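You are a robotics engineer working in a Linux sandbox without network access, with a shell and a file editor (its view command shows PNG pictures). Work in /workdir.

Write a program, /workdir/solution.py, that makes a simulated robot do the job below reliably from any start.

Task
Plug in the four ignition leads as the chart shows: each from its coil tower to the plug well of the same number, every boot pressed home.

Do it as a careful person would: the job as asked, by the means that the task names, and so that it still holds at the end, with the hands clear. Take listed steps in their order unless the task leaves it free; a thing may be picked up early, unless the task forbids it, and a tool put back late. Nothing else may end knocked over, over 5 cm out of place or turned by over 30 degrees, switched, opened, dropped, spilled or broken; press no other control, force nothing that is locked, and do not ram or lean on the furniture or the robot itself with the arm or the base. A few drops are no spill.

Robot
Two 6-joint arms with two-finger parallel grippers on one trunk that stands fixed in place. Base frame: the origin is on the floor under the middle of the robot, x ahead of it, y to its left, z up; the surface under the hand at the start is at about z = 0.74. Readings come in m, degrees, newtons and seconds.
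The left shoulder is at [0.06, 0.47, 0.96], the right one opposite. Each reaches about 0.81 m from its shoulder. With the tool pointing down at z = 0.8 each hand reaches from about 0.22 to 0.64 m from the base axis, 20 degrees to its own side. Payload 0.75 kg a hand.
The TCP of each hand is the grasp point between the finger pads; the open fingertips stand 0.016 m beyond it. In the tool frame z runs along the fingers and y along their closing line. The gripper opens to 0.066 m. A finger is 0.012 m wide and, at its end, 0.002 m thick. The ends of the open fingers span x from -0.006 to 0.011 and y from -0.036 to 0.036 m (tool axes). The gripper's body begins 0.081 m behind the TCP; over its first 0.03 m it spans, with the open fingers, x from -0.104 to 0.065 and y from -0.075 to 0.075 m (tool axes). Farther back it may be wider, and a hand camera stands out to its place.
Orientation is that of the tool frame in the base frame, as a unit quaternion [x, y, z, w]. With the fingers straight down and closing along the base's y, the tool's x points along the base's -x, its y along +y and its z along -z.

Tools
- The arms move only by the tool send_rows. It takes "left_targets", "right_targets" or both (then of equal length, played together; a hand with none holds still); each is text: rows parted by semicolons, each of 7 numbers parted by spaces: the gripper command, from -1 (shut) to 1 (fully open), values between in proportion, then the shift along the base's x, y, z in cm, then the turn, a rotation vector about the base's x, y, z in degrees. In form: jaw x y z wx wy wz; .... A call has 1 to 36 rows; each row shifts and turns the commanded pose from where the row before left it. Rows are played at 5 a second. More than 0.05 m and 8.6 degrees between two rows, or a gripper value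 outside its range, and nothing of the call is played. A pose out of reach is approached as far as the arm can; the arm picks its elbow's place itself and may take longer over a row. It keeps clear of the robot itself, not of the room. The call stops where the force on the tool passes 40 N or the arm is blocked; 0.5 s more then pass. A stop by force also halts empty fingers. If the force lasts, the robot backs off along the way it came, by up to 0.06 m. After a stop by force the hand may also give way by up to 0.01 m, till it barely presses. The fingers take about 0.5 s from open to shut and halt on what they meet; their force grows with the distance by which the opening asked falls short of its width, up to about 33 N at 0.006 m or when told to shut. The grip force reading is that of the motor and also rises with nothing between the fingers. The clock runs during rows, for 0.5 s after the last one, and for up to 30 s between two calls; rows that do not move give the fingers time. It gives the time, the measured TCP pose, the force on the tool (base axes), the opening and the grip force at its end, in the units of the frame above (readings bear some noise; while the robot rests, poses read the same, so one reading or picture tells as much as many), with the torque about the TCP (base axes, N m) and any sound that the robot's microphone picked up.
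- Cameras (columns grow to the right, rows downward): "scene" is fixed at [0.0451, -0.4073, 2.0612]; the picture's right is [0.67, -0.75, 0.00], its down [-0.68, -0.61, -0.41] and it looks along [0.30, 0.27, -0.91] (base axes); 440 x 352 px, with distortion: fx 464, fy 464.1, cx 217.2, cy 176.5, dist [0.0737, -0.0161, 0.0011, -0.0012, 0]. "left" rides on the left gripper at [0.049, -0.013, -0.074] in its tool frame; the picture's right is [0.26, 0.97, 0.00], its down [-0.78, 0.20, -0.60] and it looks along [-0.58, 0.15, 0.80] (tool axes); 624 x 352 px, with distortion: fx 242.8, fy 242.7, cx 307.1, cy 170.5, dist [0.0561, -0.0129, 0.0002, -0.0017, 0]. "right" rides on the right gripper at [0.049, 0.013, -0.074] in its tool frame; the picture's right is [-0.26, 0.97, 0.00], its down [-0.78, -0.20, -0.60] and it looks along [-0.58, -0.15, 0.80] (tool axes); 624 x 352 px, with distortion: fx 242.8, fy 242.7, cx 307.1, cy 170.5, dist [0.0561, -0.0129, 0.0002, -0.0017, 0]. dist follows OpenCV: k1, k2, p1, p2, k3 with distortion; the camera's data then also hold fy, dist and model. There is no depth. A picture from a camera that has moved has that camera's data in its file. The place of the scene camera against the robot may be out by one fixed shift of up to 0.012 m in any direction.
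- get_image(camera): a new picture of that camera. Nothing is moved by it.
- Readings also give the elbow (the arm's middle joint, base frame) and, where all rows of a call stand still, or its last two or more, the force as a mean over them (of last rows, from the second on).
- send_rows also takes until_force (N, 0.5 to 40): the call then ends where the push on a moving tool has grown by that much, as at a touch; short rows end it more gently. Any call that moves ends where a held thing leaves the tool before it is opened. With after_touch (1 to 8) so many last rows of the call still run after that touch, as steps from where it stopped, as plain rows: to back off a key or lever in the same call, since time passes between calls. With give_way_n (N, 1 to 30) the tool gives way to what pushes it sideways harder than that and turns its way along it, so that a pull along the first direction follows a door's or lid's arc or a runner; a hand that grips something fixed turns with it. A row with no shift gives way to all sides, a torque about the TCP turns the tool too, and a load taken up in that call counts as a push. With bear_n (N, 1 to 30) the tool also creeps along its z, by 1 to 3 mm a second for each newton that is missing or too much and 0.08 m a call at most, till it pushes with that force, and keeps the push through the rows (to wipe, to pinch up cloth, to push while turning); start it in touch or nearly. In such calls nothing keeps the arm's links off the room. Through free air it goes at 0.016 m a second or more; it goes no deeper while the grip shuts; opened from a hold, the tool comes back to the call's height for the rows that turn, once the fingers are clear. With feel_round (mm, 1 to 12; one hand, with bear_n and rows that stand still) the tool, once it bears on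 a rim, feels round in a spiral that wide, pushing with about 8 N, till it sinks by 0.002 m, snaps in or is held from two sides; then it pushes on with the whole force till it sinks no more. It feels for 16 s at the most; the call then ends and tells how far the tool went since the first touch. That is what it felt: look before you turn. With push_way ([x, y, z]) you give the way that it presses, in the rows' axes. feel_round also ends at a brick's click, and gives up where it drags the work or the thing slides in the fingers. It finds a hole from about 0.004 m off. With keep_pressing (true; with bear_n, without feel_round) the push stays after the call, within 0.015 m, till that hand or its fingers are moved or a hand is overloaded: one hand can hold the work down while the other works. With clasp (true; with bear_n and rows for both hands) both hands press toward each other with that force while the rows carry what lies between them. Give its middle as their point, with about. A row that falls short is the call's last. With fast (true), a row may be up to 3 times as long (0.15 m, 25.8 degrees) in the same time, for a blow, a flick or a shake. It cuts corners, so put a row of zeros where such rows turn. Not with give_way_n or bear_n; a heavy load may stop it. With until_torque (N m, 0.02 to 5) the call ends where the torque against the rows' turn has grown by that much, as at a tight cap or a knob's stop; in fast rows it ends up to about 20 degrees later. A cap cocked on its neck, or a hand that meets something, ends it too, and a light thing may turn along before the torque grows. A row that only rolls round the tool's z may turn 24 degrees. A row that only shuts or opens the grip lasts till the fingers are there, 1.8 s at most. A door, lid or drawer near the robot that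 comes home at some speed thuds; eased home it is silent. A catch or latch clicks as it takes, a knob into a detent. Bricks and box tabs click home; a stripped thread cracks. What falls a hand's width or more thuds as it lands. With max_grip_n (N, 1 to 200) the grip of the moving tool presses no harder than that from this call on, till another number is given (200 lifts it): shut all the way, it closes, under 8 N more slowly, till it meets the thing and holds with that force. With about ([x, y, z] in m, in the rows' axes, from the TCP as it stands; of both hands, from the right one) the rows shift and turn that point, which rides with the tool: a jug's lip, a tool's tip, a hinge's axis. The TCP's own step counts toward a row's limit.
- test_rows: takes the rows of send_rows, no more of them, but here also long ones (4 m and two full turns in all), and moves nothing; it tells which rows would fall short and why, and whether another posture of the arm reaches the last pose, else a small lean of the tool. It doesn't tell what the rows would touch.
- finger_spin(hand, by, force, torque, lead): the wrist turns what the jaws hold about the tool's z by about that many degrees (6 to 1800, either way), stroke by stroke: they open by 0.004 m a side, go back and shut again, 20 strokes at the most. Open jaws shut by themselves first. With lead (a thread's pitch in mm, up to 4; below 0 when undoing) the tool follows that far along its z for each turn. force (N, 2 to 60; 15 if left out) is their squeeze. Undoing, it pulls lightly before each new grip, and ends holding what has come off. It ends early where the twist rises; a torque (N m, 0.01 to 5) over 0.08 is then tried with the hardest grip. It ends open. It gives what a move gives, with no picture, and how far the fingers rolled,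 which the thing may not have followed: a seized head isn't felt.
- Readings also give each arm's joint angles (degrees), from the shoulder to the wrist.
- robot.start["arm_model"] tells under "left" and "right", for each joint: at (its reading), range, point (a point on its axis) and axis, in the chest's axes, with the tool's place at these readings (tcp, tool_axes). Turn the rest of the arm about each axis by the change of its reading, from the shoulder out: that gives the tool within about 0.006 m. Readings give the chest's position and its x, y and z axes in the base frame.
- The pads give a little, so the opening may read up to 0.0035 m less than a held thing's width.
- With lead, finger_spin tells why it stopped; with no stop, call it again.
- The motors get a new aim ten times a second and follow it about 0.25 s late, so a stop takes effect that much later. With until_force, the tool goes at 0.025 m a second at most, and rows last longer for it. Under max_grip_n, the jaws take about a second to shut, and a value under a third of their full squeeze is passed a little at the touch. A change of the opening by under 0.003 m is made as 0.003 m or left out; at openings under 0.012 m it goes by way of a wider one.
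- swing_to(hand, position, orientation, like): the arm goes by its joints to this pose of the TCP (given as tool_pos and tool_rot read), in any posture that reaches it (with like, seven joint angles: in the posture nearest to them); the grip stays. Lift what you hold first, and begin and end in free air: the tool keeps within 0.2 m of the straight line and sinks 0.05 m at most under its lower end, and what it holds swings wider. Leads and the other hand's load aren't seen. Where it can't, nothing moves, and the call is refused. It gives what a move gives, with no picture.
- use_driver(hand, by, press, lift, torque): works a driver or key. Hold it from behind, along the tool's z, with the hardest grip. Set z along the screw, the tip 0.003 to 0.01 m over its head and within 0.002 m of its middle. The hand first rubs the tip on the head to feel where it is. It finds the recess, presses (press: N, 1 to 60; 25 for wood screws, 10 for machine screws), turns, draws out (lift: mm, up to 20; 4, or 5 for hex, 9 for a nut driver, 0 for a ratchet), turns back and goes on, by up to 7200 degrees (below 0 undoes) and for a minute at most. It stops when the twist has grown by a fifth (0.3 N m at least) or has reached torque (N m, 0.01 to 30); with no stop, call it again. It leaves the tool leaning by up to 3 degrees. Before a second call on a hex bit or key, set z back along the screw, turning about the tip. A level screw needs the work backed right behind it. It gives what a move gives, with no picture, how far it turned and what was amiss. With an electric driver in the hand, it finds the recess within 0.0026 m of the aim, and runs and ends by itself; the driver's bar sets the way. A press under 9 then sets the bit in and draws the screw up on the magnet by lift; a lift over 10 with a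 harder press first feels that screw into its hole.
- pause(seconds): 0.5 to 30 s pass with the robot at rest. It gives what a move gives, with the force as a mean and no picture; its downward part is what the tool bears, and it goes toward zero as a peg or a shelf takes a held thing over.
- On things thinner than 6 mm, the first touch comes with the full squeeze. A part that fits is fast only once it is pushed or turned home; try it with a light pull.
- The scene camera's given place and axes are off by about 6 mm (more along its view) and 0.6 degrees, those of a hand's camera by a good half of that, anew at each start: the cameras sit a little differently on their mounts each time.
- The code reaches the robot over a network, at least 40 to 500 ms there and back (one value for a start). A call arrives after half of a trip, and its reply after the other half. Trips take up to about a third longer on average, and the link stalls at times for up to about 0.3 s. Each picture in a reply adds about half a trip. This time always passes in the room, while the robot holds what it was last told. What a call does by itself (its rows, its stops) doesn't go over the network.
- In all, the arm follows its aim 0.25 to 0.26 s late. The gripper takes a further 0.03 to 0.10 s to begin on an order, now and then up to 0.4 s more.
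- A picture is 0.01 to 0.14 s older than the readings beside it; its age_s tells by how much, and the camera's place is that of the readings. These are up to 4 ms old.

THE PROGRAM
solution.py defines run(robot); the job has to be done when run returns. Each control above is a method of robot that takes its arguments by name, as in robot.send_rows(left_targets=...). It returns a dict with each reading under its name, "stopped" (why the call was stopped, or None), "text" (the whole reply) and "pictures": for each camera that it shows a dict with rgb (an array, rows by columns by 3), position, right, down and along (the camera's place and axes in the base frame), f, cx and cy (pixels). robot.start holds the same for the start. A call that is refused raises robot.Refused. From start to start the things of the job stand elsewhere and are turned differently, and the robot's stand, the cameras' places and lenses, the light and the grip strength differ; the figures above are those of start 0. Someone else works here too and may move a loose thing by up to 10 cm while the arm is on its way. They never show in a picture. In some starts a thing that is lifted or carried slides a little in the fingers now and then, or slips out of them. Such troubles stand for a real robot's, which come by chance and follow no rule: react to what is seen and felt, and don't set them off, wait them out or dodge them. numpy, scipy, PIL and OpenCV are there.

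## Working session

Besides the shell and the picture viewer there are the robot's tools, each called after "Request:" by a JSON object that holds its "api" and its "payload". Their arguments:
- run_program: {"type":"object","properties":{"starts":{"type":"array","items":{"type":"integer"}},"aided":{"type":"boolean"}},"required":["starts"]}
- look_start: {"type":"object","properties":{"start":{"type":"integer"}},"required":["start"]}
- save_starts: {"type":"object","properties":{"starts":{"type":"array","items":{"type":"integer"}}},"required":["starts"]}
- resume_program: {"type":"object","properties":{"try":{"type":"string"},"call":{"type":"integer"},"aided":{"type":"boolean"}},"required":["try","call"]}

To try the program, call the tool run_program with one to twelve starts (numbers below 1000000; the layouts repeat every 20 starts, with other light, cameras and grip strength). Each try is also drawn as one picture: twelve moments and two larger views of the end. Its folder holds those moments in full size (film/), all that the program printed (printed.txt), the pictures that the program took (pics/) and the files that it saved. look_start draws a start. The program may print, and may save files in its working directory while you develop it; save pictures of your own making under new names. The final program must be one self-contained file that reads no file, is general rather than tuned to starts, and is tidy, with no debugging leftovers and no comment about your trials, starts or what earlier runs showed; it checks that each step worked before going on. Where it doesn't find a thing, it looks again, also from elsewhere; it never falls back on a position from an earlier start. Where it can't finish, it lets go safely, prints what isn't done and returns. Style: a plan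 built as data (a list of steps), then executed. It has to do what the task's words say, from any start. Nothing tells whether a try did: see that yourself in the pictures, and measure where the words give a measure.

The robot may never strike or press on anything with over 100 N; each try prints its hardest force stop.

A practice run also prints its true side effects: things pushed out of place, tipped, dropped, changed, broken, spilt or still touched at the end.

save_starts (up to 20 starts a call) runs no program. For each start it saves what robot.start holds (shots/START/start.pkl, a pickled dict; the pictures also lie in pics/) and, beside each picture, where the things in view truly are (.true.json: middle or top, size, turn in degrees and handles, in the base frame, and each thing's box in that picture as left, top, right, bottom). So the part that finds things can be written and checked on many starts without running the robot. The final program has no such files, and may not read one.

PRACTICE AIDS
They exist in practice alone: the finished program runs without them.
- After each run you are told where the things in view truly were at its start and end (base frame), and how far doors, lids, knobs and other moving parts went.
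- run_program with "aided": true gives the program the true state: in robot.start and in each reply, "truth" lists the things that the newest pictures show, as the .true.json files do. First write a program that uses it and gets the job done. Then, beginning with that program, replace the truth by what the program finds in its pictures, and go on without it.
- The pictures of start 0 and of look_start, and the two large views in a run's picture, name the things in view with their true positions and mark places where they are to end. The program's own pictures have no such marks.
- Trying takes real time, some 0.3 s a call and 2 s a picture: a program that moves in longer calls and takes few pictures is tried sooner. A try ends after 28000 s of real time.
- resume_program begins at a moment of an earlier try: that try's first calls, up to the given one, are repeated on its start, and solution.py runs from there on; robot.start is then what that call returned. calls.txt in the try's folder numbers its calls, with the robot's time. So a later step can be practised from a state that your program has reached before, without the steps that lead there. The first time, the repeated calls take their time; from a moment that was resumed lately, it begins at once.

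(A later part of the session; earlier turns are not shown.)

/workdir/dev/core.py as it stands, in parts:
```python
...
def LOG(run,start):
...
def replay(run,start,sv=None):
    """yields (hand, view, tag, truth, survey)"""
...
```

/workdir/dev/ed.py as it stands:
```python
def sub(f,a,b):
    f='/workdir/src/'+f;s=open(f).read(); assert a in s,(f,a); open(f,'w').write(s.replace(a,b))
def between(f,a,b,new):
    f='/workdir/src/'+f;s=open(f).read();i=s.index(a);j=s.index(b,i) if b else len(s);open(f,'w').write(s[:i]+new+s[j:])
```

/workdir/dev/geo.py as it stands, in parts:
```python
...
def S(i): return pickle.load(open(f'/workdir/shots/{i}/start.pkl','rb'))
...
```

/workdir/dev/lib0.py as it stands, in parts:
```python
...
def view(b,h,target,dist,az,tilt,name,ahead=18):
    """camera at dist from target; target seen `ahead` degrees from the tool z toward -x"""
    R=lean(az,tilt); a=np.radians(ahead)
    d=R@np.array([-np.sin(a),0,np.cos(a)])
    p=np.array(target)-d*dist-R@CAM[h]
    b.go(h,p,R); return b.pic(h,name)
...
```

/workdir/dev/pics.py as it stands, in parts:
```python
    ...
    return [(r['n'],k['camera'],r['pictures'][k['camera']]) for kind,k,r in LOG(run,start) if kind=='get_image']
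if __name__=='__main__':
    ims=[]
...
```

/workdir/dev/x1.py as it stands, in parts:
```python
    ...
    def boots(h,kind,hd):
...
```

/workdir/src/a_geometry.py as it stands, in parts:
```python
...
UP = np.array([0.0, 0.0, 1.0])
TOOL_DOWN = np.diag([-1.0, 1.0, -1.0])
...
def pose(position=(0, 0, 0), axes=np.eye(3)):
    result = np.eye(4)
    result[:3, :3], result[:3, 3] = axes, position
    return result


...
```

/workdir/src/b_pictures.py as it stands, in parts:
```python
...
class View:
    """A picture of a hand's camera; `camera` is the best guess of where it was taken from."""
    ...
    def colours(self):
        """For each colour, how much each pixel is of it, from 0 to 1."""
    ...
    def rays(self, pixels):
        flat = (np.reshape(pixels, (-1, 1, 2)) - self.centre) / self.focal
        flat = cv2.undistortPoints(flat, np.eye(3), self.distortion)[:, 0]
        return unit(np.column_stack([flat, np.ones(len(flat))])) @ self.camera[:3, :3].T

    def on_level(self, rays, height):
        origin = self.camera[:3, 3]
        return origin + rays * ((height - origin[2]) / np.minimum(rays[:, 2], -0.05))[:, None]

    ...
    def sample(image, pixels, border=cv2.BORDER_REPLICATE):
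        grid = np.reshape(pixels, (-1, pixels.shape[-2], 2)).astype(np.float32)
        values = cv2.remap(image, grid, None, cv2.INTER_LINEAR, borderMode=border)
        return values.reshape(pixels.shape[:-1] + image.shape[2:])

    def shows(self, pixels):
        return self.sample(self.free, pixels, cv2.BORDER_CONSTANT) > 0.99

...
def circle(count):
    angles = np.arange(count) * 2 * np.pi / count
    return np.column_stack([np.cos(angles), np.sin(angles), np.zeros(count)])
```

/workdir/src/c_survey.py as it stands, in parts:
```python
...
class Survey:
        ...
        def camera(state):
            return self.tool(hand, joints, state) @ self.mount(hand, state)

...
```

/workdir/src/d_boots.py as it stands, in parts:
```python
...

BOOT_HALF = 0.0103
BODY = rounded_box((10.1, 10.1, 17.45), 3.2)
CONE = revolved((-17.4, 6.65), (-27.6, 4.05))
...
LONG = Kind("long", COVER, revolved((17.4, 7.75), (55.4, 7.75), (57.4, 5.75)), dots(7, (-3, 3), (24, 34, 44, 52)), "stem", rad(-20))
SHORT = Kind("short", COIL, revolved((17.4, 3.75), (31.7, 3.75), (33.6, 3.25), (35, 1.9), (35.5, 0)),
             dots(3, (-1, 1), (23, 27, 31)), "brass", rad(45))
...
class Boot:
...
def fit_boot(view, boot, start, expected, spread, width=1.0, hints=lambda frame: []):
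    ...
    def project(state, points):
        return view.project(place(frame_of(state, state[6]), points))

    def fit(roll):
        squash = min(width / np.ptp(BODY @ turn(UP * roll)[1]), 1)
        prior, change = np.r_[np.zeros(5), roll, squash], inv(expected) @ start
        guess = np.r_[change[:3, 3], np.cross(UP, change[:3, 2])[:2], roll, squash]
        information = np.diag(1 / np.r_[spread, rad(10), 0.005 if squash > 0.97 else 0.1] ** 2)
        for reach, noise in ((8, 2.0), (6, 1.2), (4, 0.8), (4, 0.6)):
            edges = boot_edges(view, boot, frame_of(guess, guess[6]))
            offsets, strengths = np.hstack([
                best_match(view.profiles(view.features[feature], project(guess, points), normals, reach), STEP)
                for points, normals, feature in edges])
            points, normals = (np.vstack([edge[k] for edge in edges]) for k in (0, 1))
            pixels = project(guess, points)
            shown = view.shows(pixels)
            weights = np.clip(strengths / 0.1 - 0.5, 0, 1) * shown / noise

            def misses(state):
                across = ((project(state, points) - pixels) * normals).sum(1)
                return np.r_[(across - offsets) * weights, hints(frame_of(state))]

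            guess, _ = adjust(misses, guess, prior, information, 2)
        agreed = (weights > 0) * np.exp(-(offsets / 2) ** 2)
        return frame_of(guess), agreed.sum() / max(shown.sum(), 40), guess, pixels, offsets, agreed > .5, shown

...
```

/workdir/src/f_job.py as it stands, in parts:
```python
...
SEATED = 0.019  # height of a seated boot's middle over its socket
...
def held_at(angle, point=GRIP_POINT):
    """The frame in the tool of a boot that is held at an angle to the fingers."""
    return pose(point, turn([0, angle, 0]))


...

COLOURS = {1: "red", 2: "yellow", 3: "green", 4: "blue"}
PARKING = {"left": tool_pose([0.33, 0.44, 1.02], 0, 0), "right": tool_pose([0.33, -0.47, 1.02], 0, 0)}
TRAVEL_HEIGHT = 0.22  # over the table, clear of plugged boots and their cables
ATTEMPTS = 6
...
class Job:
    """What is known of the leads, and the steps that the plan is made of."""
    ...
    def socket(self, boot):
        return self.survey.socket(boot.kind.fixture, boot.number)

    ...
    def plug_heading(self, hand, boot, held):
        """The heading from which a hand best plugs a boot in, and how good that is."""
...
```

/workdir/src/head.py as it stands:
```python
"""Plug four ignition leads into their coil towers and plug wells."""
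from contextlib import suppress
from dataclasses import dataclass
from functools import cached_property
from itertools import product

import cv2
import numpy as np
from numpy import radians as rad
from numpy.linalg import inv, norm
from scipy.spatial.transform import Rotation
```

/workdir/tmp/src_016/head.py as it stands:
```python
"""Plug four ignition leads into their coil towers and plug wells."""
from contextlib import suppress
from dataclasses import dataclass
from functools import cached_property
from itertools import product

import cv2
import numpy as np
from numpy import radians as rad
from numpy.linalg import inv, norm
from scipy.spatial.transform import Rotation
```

Request:
{"api": "run_program", "payload": {"starts": [1,5,10,11,17,12,13,15]}}

```text
start 1: the program ran to its end; ended at 69 s after 40 calls; force stops 0; side effects: none; picture: runs/018_start1/film.png
truly, at the start (base frame, m): red ignition lead middle [0.406, 0.016, 0.744]; red long boot middle [0.413, 0.357, 0.75], turned -93.0 degrees; red short boot middle [0.398, -0.313, 0.75], turned 94.0 degrees; yellow ignition lead middle [0.341, -0.159, 0.744]; yellow long boot middle [0.303, 0.159, 0.75], turned -81.0 degrees; yellow short boot middle [0.383, -0.465, 0.75], turned -94.0 degrees; green ignition lead middle [0.45, -0.108, 0.745]; green long boot middle [0.431, 0.132, 0.75], turned -86.0 degrees; green short boot middle [0.468, -0.337, 0.75], turned -95.0 degrees; blue ignition lead middle [0.34, -0.102, 0.747]; blue long boot middle [0.349, 0.123, 0.75], turned -82.0 degrees; blue short boot middle [0.336, -0.317, 0.75], turned -88.0 degrees
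truly, at the end (base frame, m): red ignition lead middle [0.406, 0.016, 0.744]; red long boot middle [0.413, 0.357, 0.75], turned -93.0 degrees; red short boot middle [0.398, -0.313, 0.75], turned 94.0 degrees; yellow ignition lead middle [0.341, -0.159, 0.744]; yellow long boot middle [0.303, 0.159, 0.75], turned -81.0 degrees; yellow short boot middle [0.383, -0.465, 0.75], turned -94.0 degrees; green ignition lead middle [0.45, -0.108, 0.745]; green long boot middle [0.431, 0.132, 0.75], turned -86.0 degrees; green short boot middle [0.468, -0.337, 0.75], turned -95.0 degrees; blue ignition lead middle [0.34, -0.102, 0.747]; blue long boot middle [0.349, 0.123, 0.75], turned -82.0 degrees; blue short boot middle [0.336, -0.317, 0.75], turned -88.0 degrees
Not done: the long boot 1 (red) is not home.
Not done: the short boot 1 (red) is not home.
Not done: the long boot 2 (yellow) is not home.
Not done: the short boot 2 (yellow) is not home.
Not done: the long boot 3 (green) is not home.
Not done: the short boot 3 (green) is not home.
Not done: the long boot 4 (blue) is not home.
Not done: the short boot 4 (blue) is not home.

start 5: the program ran to its end; ended at 76 s after 40 calls; force stops 0; side effects: none; picture: runs/018_start5/film.png
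truly, at the start (base frame, m): red ignition lead middle [0.327, 0.076, 0.744]; red long boot middle [0.319, 0.417, 0.75], turned -90.0 degrees; red short boot middle [0.334, -0.253, 0.75], turned 88.0 degrees; yellow ignition lead middle [0.268, 0.08, 0.744]; yellow long boot middle [0.278, 0.401, 0.75], turned -88.0 degrees; yellow short boot middle [0.259, -0.23, 0.75], turned -138.0 degrees; green ignition lead middle [0.394, -0.028, 0.745]; green long boot middle [0.395, 0.212, 0.751], turned -86.0 degrees; green short boot middle [0.396, -0.258, 0.75], turned -69.0 degrees; blue ignition lead middle [0.396, 0.103, 0.745]; blue long boot middle [0.372, 0.327, 0.75], turned -175.0 degrees; blue short boot middle [0.415, -0.11, 0.75], turned 88.0 degrees
truly, at the end (base frame, m): red ignition lead middle [0.327, 0.076, 0.744]; red long boot middle [0.319, 0.417, 0.75], turned -90.0 degrees; red short boot middle [0.334, -0.253, 0.75], turned 88.0 degrees; yellow ignition lead middle [0.268, 0.08, 0.744]; yellow long boot middle [0.278, 0.401, 0.75], turned -88.0 degrees; yellow short boot middle [0.259, -0.23, 0.75], turned -138.0 degrees; green ignition lead middle [0.394, -0.028, 0.745]; green long boot middle [0.395, 0.212, 0.751], turned -86.0 degrees; green short boot middle [0.396, -0.258, 0.75], turned -69.0 degrees; blue ignition lead middle [0.396, 0.103, 0.745]; blue long boot middle [0.372, 0.327, 0.75], turned -175.0 degrees; blue short boot middle [0.415, -0.11, 0.75], turned 88.0 degrees
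Not done: the long boot 1 (red) is not home.
Not done: the short boot 1 (red) is not home.
Not done: the long boot 2 (yellow) is not home.
Not done: the short boot 2 (yellow) is not home.
Not done: the long boot 3 (green) is not home.
Not done: the short boot 3 (green) is not home.
Not done: the long boot 4 (blue) is not home.
Not done: the short boot 4 (blue) is not home.

start 10: the program ran to its end; ended at 69 s after 40 calls; force stops 0; side effects: none; picture: runs/018_start10/film.png
truly, at the start (base frame, m): red ignition lead middle [0.429, -0.057, 0.744]; red long boot middle [0.381, 0.279, 0.75], turned -85.0 degrees; red short boot middle [0.481, -0.38, 0.75], turned -81.0 degrees; yellow ignition lead middle [0.3, -0.047, 0.744]; yellow long boot middle [0.295, 0.274, 0.75], turned -85.0 degrees; yellow short boot middle [0.306, -0.357, 0.75], turned -136.0 degrees; green ignition lead middle [0.451, -0.03, 0.747]; green long boot middle [0.455, 0.211, 0.75], turned -100.0 degrees; green short boot middle [0.436, -0.259, 0.751], turned -97.0 degrees; blue ignition lead middle [0.351, -0.099, 0.745]; blue long boot middle [0.353, 0.127, 0.75], turned -94.0 degrees; blue short boot middle [0.347, -0.313, 0.75], turned 83.0 degrees
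truly, at the end (base frame, m): red ignition lead middle [0.429, -0.057, 0.744]; red long boot middle [0.381, 0.279, 0.75], turned -85.0 degrees; red short boot middle [0.481, -0.38, 0.75], turned -81.0 degrees; yellow ignition lead middle [0.3, -0.047, 0.744]; yellow long boot middle [0.295, 0.274, 0.75], turned -85.0 degrees; yellow short boot middle [0.306, -0.357, 0.75], turned -136.0 degrees; green ignition lead middle [0.451, -0.03, 0.747]; green long boot middle [0.455, 0.211, 0.75], turned -100.0 degrees; green short boot middle [0.436, -0.259, 0.751], turned -97.0 degrees; blue ignition lead middle [0.351, -0.099, 0.745]; blue long boot middle [0.353, 0.127, 0.75], turned -94.0 degrees; blue short boot middle [0.347, -0.313, 0.75], turned 83.0 degrees
Not done: the long boot 1 (red) is not home.
Not done: the short boot 1 (red) is not home.
Not done: the long boot 2 (yellow) is not home.
Not done: the short boot 2 (yellow) is not home.
Not done: the long boot 3 (green) is not home.
Not done: the short boot 3 (green) is not home.
Not done: the long boot 4 (blue) is not home.
Not done: the short boot 4 (blue) is not home.

start 11: the program ran to its end; ended at 79 s after 46 calls; force stops 0; side effects: none; picture: runs/018_start11/film.png
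truly, at the start (base frame, m): red ignition lead middle [0.417, -0.078, 0.745]; red long boot middle [0.384, 0.258, 0.75], turned -82.0 degrees; red short boot middle [0.423, -0.406, 0.75], turned -78.0 degrees; yellow ignition lead middle [0.263, -0.159, 0.744]; yellow long boot middle [0.263, 0.162, 0.75], turned -86.0 degrees; yellow short boot middle [0.264, -0.468, 0.75], turned -137.0 degrees; green ignition lead middle [0.417, -0.141, 0.747]; green long boot middle [0.427, 0.098, 0.757], turned 4.0 degrees; green short boot middle [0.37, -0.363, 0.751], turned -118.0 degrees; blue ignition lead middle [0.312, -0.111, 0.745]; blue long boot middle [0.303, 0.115, 0.75], turned -91.0 degrees; blue short boot middle [0.319, -0.325, 0.75], turned 86.0 degrees; lead chart middle [0.754, -0.18, 0.873], turned -79.0 degrees
truly, at the end (base frame, m): red ignition lead middle [0.417, -0.078, 0.745]; red long boot middle [0.384, 0.258, 0.75], turned -82.0 degrees; red short boot middle [0.423, -0.406, 0.75], turned -78.0 degrees; yellow ignition lead middle [0.263, -0.159, 0.744]; yellow long boot middle [0.263, 0.162, 0.75], turned -86.0 degrees; yellow short boot middle [0.264, -0.468, 0.75], turned -137.0 degrees; green ignition lead middle [0.417, -0.141, 0.747]; green long boot middle [0.427, 0.098, 0.757], turned 4.0 degrees; green short boot middle [0.37, -0.363, 0.751], turned -118.0 degrees; blue ignition lead middle [0.312, -0.111, 0.745]; blue long boot middle [0.303, 0.115, 0.75], turned -91.0 degrees; blue short boot middle [0.319, -0.325, 0.75], turned 86.0 degrees
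Not done: the long boot 1 (red) is not home.
Not done: the short boot 1 (red) is not home.
Not done: the long boot 2 (yellow) is not home.
Not done: the short boot 2 (yellow) is not home.
Not done: the long boot 3 (green) is not home.
Not done: the short boot 3 (green) is not home.
Not done: the long boot 4 (blue) is not home.
Not done: the short boot 4 (blue) is not home.

start 17: the program ran to its end; ended at 69 s after 40 calls; force stops 0; side effects: none; picture: runs/018_start17/film.png
truly, at the start (base frame, m): red ignition lead middle [0.333, 0.012, 0.744]; red long boot middle [0.319, 0.35, 0.75], turned -84.0 degrees; red short boot middle [0.325, -0.317, 0.75], turned -99.0 degrees; yellow ignition lead middle [0.268, -0.008, 0.744]; yellow long boot middle [0.258, 0.313, 0.75], turned -83.0 degrees; yellow short boot middle [0.278, -0.318, 0.75], turned -112.0 degrees; green ignition lead middle [0.405, -0.028, 0.745]; green long boot middle [0.403, 0.213, 0.75], turned -90.0 degrees; green short boot middle [0.407, -0.257, 0.75], turned -99.0 degrees; blue ignition lead middle [0.265, -0.003, 0.751]; blue long boot middle [0.284, 0.221, 0.753], turned -15.0 degrees; blue short boot middle [0.292, -0.214, 0.754], turned -164.0 degrees; lead chart middle [0.726, 0.104, 0.873], turned -85.0 degrees
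truly, at the end (base frame, m): red ignition lead middle [0.333, 0.012, 0.744]; red long boot middle [0.319, 0.35, 0.75], turned -84.0 degrees; red short boot middle [0.325, -0.317, 0.75], turned -99.0 degrees; yellow ignition lead middle [0.268, -0.008, 0.744]; yellow long boot middle [0.258, 0.313, 0.75], turned -83.0 degrees; yellow short boot middle [0.278, -0.318, 0.75], turned -112.0 degrees; green ignition lead middle [0.405, -0.028, 0.745]; green long boot middle [0.403, 0.213, 0.75], turned -90.0 degrees; green short boot middle [0.407, -0.257, 0.75], turned -99.0 degrees; blue ignition lead middle [0.265, -0.003, 0.751]; blue long boot middle [0.284, 0.221, 0.753], turned -15.0 degrees; blue short boot middle [0.292, -0.214, 0.754], turned -164.0 degrees
Not done: the long boot 1 (red) is not home.
Not done: the short boot 1 (red) is not home.
Not done: the long boot 2 (yellow) is not home.
Not done: the short boot 2 (yellow) is not home.
Not done: the long boot 3 (green) is not home.
Not done: the short boot 3 (green) is not home.
Not done: the long boot 4 (blue) is not home.
Not done: the short boot 4 (blue) is not home.

start 12: the program ran to its end; ended at 81 s after 40 calls; force stops 0; side effects: none; picture: runs/018_start12/film.png
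truly, at the start (base frame, m): red ignition lead middle [0.382, 0.035, 0.744]; red long boot middle [0.384, 0.376, 0.75], turned -92.0 degrees; red short boot middle [0.379, -0.294, 0.75], turned 87.0 degrees; yellow ignition lead middle [0.31, -0.019, 0.744]; yellow long boot middle [0.319, 0.302, 0.75], turned -87.0 degrees; yellow short boot middle [0.302, -0.328, 0.75], turned -138.0 degrees; green ignition lead middle [0.432, -0.061, 0.745]; green long boot middle [0.436, 0.18, 0.75], turned -92.0 degrees; green short boot middle [0.428, -0.29, 0.75], turned -101.0 degrees; blue ignition lead middle [0.357, 0.02, 0.745]; blue long boot middle [0.357, 0.246, 0.75], turned -93.0 degrees; blue short boot middle [0.357, -0.195, 0.75], turned 83.0 degrees
truly, at the end (base frame, m): red ignition lead middle [0.382, 0.035, 0.744]; red long boot middle [0.384, 0.376, 0.75], turned -92.0 degrees; red short boot middle [0.379, -0.294, 0.75], turned 87.0 degrees; yellow ignition lead middle [0.31, -0.019, 0.744]; yellow long boot middle [0.319, 0.302, 0.75], turned -87.0 degrees; yellow short boot middle [0.302, -0.328, 0.75], turned -138.0 degrees; green ignition lead middle [0.432, -0.061, 0.745]; green long boot middle [0.436, 0.18, 0.75], turned -92.0 degrees; green short boot middle [0.428, -0.29, 0.75], turned -101.0 degrees; blue ignition lead middle [0.357, 0.02, 0.745]; blue long boot middle [0.357, 0.246, 0.75], turned -93.0 degrees; blue short boot middle [0.357, -0.195, 0.75], turned 83.0 degrees
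Not done: the long boot 1 (red) is not home.
Not done: the short boot 1 (red) is not home.
Not done: the long boot 2 (yellow) is not home.
Not done: the short boot 2 (yellow) is not home.
Not done: the long boot 3 (green) is not home.
Not done: the short boot 3 (green) is not home.
Not done: the long boot 4 (blue) is not home.
Not done: the short boot 4 (blue) is not home.

start 13: the program ran to its end; ended at 77 s after 40 calls; force stops 0; side effects: none; picture: runs/018_start13/film.png
truly, at the start (base frame, m): red ignition lead middle [0.39, -0.026, 0.744]; red long boot middle [0.419, 0.314, 0.75], turned -96.0 degrees; red short boot middle [0.361, -0.354, 0.75], turned -4.0 degrees; yellow ignition lead middle [0.309, 0.013, 0.744]; yellow long boot middle [0.321, 0.334, 0.75], turned -88.0 degrees; yellow short boot middle [0.298, -0.296, 0.75], turned -139.0 degrees; green ignition lead middle [0.437, -0.095, 0.745]; green long boot middle [0.425, 0.146, 0.75], turned -88.0 degrees; green short boot middle [0.448, -0.324, 0.75], turned -97.0 degrees; blue ignition lead middle [0.361, -0.027, 0.745]; blue long boot middle [0.365, 0.199, 0.75], turned -94.0 degrees; blue short boot middle [0.356, -0.241, 0.75], turned 153.0 degrees
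truly, at the end (base frame, m): red ignition lead middle [0.39, -0.026, 0.744]; red long boot middle [0.419, 0.314, 0.75], turned -96.0 degrees; red short boot middle [0.361, -0.354, 0.75], turned -4.0 degrees; yellow ignition lead middle [0.309, 0.013, 0.744]; yellow long boot middle [0.321, 0.334, 0.75], turned -88.0 degrees; yellow short boot middle [0.298, -0.296, 0.75], turned -139.0 degrees; green ignition lead middle [0.437, -0.095, 0.745]; green long boot middle [0.425, 0.146, 0.75], turned -88.0 degrees; green short boot middle [0.448, -0.324, 0.75], turned -97.0 degrees; blue ignition lead middle [0.361, -0.027, 0.745]; blue long boot middle [0.365, 0.199, 0.75], turned -94.0 degrees; blue short boot middle [0.356, -0.241, 0.75], turned 153.0 degrees
Not done: the long boot 1 (red) is not home.
Not done: the short boot 1 (red) is not home.
Not done: the long boot 2 (yellow) is not home.
Not done: the short boot 2 (yellow) is not home.
Not done: the long boot 3 (green) is not home.
Not done: the short boot 3 (green) is not home.
Not done: the long boot 4 (blue) is not home.
Not done: the short boot 4 (blue) is not home.

start 15: the program ran to its end; ended at 78 s after 46 calls; force stops 0; side effects: none; picture: runs/018_start15/film.png
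truly, at the start (base frame, m): red ignition lead middle [0.33, -0.137, 0.744]; red long boot middle [0.317, 0.204, 0.75], turned -89.0 degrees; red short boot middle [0.342, -0.466, 0.75], turned 89.0 degrees; yellow ignition lead middle [0.268, -0.058, 0.744]; yellow long boot middle [0.275, 0.263, 0.75], turned -87.0 degrees; yellow short boot middle [0.262, -0.368, 0.75], turned -139.0 degrees; green ignition lead middle [0.393, -0.175, 0.745]; green long boot middle [0.398, 0.066, 0.75], turned -92.0 degrees; green short boot middle [0.389, -0.405, 0.75], turned -101.0 degrees; blue ignition lead middle [0.303, -0.132, 0.745]; blue long boot middle [0.297, 0.094, 0.75], turned -92.0 degrees; blue short boot middle [0.309, -0.346, 0.75], turned 85.0 degrees
truly, at the end (base frame, m): red ignition lead middle [0.33, -0.137, 0.744]; red long boot middle [0.317, 0.204, 0.75], turned -89.0 degrees; red short boot middle [0.342, -0.466, 0.75], turned 89.0 degrees; yellow ignition lead middle [0.268, -0.058, 0.744]; yellow long boot middle [0.275, 0.263, 0.75], turned -87.0 degrees; yellow short boot middle [0.262, -0.368, 0.75], turned -139.0 degrees; green ignition lead middle [0.393, -0.175, 0.745]; green long boot middle [0.398, 0.066, 0.75], turned -92.0 degrees; green short boot middle [0.389, -0.405, 0.75], turned -101.0 degrees; blue ignition lead middle [0.303, -0.132, 0.745]; blue long boot middle [0.297, 0.094, 0.75], turned -92.0 degrees; blue short boot middle [0.309, -0.346, 0.75], turned 85.0 degrees
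Not done: the long boot 1 (red) is not home.
Not done: the short boot 1 (red) is not home.
Not done: the long boot 2 (yellow) is not home.
Not done: the short boot 2 (yellow) is not home.
Not done: the long boot 3 (green) is not home.
Not done: the short boot 3 (green) is not home.
Not done: the long boot 4 (blue) is not home.
Not done: the short boot 4 (blue) is not home.
```

```bash
cd /workdir/dev && cat > scans.py <<'E'
from core import *
def scans(run,start):
    log=LOG(run,start);ns=set();n=0
    for kind,k,r in log:
        if r and 'n' in r:n=r['n']
        if kind=='dev' and k['what']=='scan' and k['ok']: ns.add(n)
    out=[]
    for h,v,tag,tr,sv in replay(run,start):
        if v.n in ns: out.append(v)
        if v.n>=max(ns):break
    return out,sv
def cached(run,start):
    f=f'/workdir/tmp/scan_{run}_{start}.pkl'
    if not os.path.exists(f):
        vs,sv=scans(run,start);pickle.dump(([{k:x for k,x in v.__dict__.items() if k not in('last','rings','colours','features')} for v in vs],sv.table),open(f,'wb'))
    ds,table=pickle.load(open(f,'rb'));vs=[]
    for d in ds: v=View.__new__(View);v.__dict__.update(d);vs.append(v)
    return vs,table
if __name__=='__main__':
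    rows=[]
    for s in (1,5,10,11,17,12,13,15):
        vs,table=cached(18,s)
        X,Y=np.meshgrid(np.arange(.51,.22,-.0016),np.arange(.51,-.51,-.0016),indexing='ij');P=np.stack([X,Y,X*0+table+.004],-1)
        best=np.zeros(X.shape);im=np.zeros(X.shape+(3,))
        for v in vs:
            u=v.project(P);w=v.shows(u)/norm(P-v.camera[:3,3],axis=-1);m=w>best;im[m]=v.sample(v.rgb,u)[m];best[m]=w[m]
        im=im.astype(np.uint8);cv2.putText(im,f'{s} ({len(vs)})',(2,14),0,.55,(255,0,255),2);rows.append(im)
    cv2.imwrite('../tmp/p.png',np.vstack([np.hstack(rows[i:i+2]) for i in range(0,8,2)])[:,:,::-1])
E
python scans.py
```

```text
(no output)
```

View /workdir/tmp/p.png

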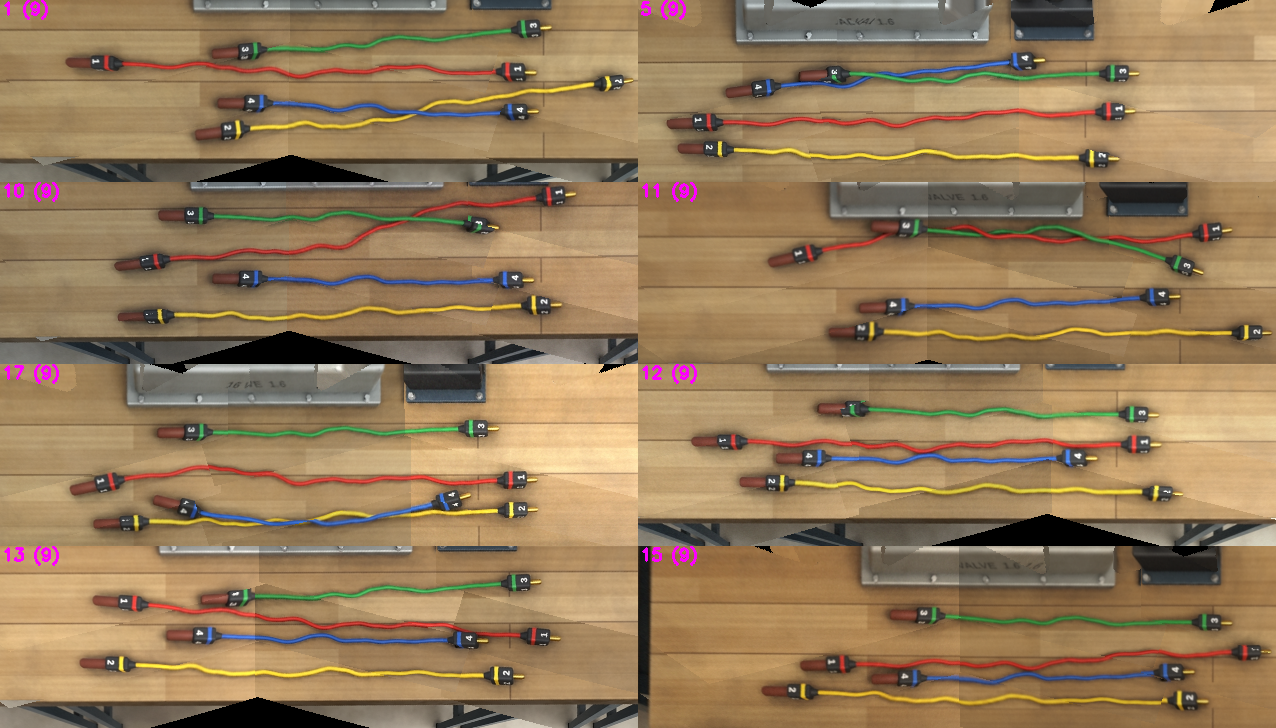

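```bash
cd /workdir/dev && python - <<'E'
from scans import *
rows=[]
for s,(x1,x0),(y1,y0) in ((11,(.47,.37),(.2,-.3)),(17,(.32,.23),(.26,-.24)),(5,(.43,.35),(.36,-.14))):
    vs,table=cached(18,s)
    X,Y=np.meshgrid(np.arange(x1,x0,-.0004),np.linspace(y1,y0,1250),indexing='ij');P=np.stack([X,Y,X*0+table+.004],-1)
    best=np.zeros(X.shape);im=np.zeros(X.shape+(3,))
    for v in vs:
        u=v.project(P);w=v.shows(u)/norm(P-v.camera[:3,3],axis=-1);m=w>best;im[m]=v.sample(v.rgb,u)[m];best[m]=w[m]
    rows.append(im.astype(np.uint8))
cv2.imwrite('../tmp/p.png',np.vstack(rows)[:,:,::-1])
E
```

```text
(no output)
```

View /workdir/tmp/p.png

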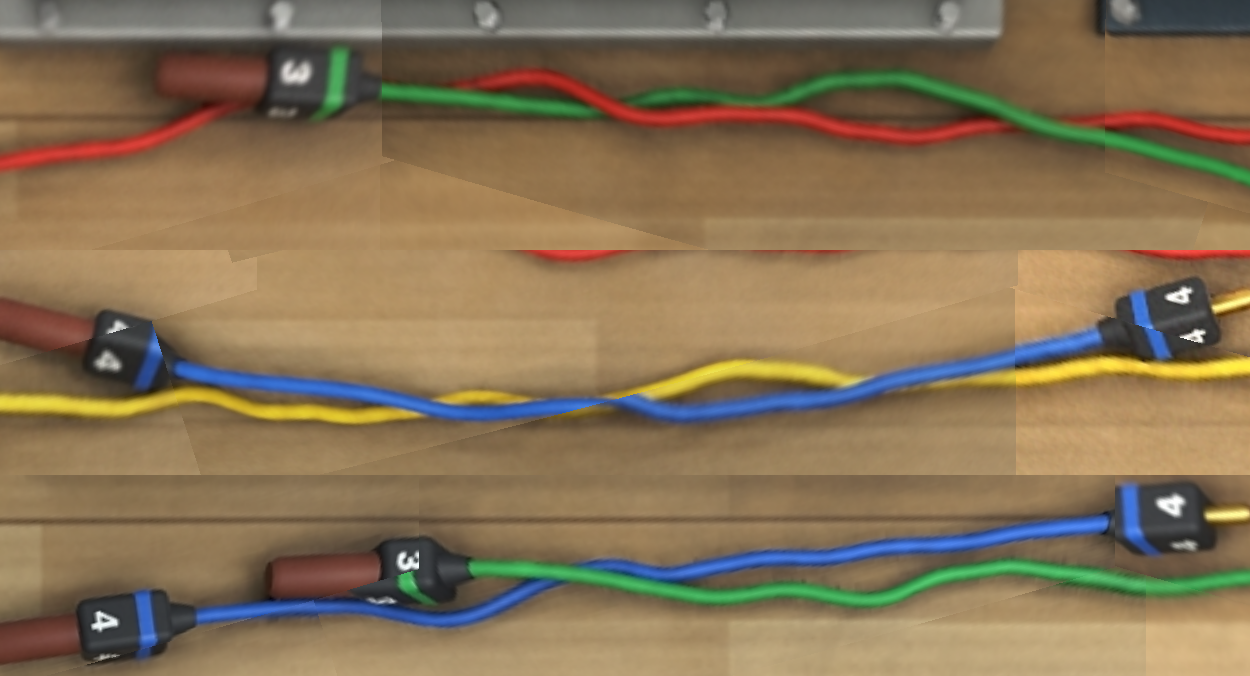

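```bash
cd /workdir/dev && cat >> ../src/d_boots.py <<'E'


def cable_ends(view, colour, height):
    """The ends of the visible stretches of a cable that lies at a height, each with the way it points."""
    count, labels, stats, _ = cv2.connectedComponentsWithStats((view.colours[colour] * view.free > 0.5).astype(np.uint8))
    for label in range(1, count):
        if stats[label, cv2.CC_STAT_AREA] > 40:
            points = view.on_level(view.rays(np.argwhere(labels == label)[:, ::-1]), height)
            along = np.linalg.svd(points - points.mean(0), full_matrices=False)[2][0]
            if np.ptp(points @ along) > 0.035:
                yield from ((points[(points @ way).argmax()], way) for way in (along, -along))


def crossings(view, height):
    """(upper lead, lower lead, place) wherever a cable goes under another one."""
    for lower, colour in COLOURS.items():
        for end, way in cable_ends(view, colour, height):
            beyond = view.project(end + 0.003 * way + 0.004 * circle(16))
            shares = {name: view.sample(image, beyond).mean() for name, image in view.colours.items()}
            if view.shows(beyond).all() and shares["dark"] < 0.4 and norm(end - view.camera[:3, 3]) < 0.45:
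                yield from ((upper, lower, end) for upper in COLOURS if upper != lower and shares[COLOURS[upper]] > 0.15)
E
python - <<'E'
from ed import *
sub('f_job.py','COLOURS = {1: "red", 2: "yellow", 3: "green", 4: "blue"}\n','')
sub('d_boots.py','BOOT_HALF = 0.0103\n','COLOURS = {1: "red", 2: "yellow", 3: "green", 4: "blue"}\nBOOT_HALF = 0.0103\n')
E
python - <<'E'
from scans import *
for s in (1,5,10,11,17,12,13,15):
    vs,table=cached(18,s)
    print(s,sorted((u,l,round(e[1]*100),round(e[0]*100)) for v in vs for u,l,e in crossings(v,table+.005) if e[0]<.52))
E
```

```text
1 [(4, 2, -16, 33), (4, 2, -16, 34), (4, 2, -16, 34), (4, 2, -15, 33)]
5 [(3, 4, 9, 39), (3, 4, 11, 39), (3, 4, 11, 39), (3, 4, 13, 39), (3, 4, 14, 39), (3, 4, 14, 39)]
10 [(3, 1, -16, 46), (3, 1, -15, 45), (3, 1, -15, 46), (3, 1, -14, 45)]
11 [(1, 3, -5, 43), (1, 3, -4, 42), (3, 1, -23, 42), (3, 1, -23, 42), (3, 1, -21, 42), (3, 1, -20, 42), (3, 1, 2, 44)]
17 [(4, 2, -11, 26), (4, 2, -8, 27), (4, 2, -8, 27), (4, 2, 9, 25), (4, 2, 9, 25), (4, 2, 9, 25)]
12 [(4, 1, -19, 38)]
13 [(4, 1, -24, 37)]
15 []
```

```bash
cd /workdir/dev && cat > t8.py <<'E'
from core import *
class R: pass
def job_for(s,cx,cy):
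    r=R();r.start=S(s);j=Job(r);j.survey.state[36:44]=[cx,cy,.8,0,cx,cy-.306,.804,0];return j
def seat(j,n,k):
    b=j.boots[n,k];b.entered=True;b.frame=pose(j.socket(b)+UP*SEATED,TOOL_DOWN)
if __name__=='__main__':
  for cx,cy in((.565,0),(.515,0),(.565,.15),(.515,.15)):
    for done,n in(((3,),1),((3,4),1),((1,4),3),((1,3),4),((2,),4),((2,),1),((1,2,3),4)):
        j=job_for(0,cx,cy)
        for d in done: seat(j,d,LONG);seat(j,d,SHORT)
        o=[j.plug_heading(j.hands['right'],j.boots[n,SHORT],held_at(a)) for a in rad([46,52,68])]
        print((cx,cy),done,n,[f'{np.degrees(h):.0f}:{m:.2f}' for h,m in o])
E
python t8.py
```

```text
(0.565, 0) (3,) 1 ['100:0.04', '100:0.28', '95:0.59']
(0.565, 0) (3, 4) 1 ['15:-0.11', '15:-0.04', '15:-0.03']
(0.565, 0) (1, 4) 3 ['45:1.00', '45:1.00', '45:0.99']
(0.565, 0) (1, 3) 4 ['45:1.00', '45:1.00', '45:1.00']
(0.565, 0) (2,) 4 ['100:0.04', '100:0.28', '95:0.55']
(0.565, 0) (2,) 1 ['-15:0.90', '-25:0.88', '-20:0.89']
(0.565, 0) (1, 2, 3) 4 ['100:0.04', '100:0.28', '95:0.55']
(0.515, 0) (3,) 1 ['100:0.04', '100:0.28', '100:0.71']
(0.515, 0) (3, 4) 1 ['15:-0.06', '15:-0.03', '15:-0.03']
(0.515, 0) (1, 4) 3 ['45:1.00', '45:1.00', '55:0.98']
(0.515, 0) (1, 3) 4 ['45:1.00', '45:1.00', '45:1.00']
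(0.515, 0) (2,) 4 ['100:0.04', '100:0.28', '100:0.71']
(0.515, 0) (2,) 1 ['-15:0.90', '-25:0.88', '-20:0.89']
(0.515, 0) (1, 2, 3) 4 ['100:0.04', '100:0.28', '100:0.71']
(0.565, 0.15) (3,) 1 ['100:0.04', '100:0.23', '90:0.34']
(0.565, 0.15) (3, 4) 1 ['15:-0.06', '15:-0.03', '15:-0.03']
(0.565, 0.15) (1, 4) 3 ['60:0.95', '55:0.97', '55:0.98']
(0.565, 0.15) (1, 3) 4 ['50:0.99', '50:0.99', '45:1.00']
(0.565, 0.15) (2,) 4 ['100:0.04', '100:0.28', '95:0.47']
(0.565, 0.15) (2,) 1 ['-15:0.90', '-15:0.85', '-20:0.67']
(0.565, 0.15) (1, 2, 3) 4 ['100:0.04', '100:0.28', '95:0.47']
(0.515, 0.15) (3,) 1 ['100:0.04', '100:0.28', '100:0.71']
(0.515, 0.15) (3, 4) 1 ['15:-0.06', '15:-0.03', '15:-0.03']
(0.515, 0.15) (1, 4) 3 ['15:0.95', '15:0.95', '15:0.95']
(0.515, 0.15) (1, 3) 4 ['55:0.98', '55:0.98', '50:0.99']
(0.515, 0.15) (2,) 4 ['100:0.04', '100:0.28', '100:0.71']
(0.515, 0.15) (2,) 1 ['-15:0.90', '-25:0.88', '-20:0.89']
(0.515, 0.15) (1, 2, 3) 4 ['100:0.04', '100:0.28', '100:0.71']
```

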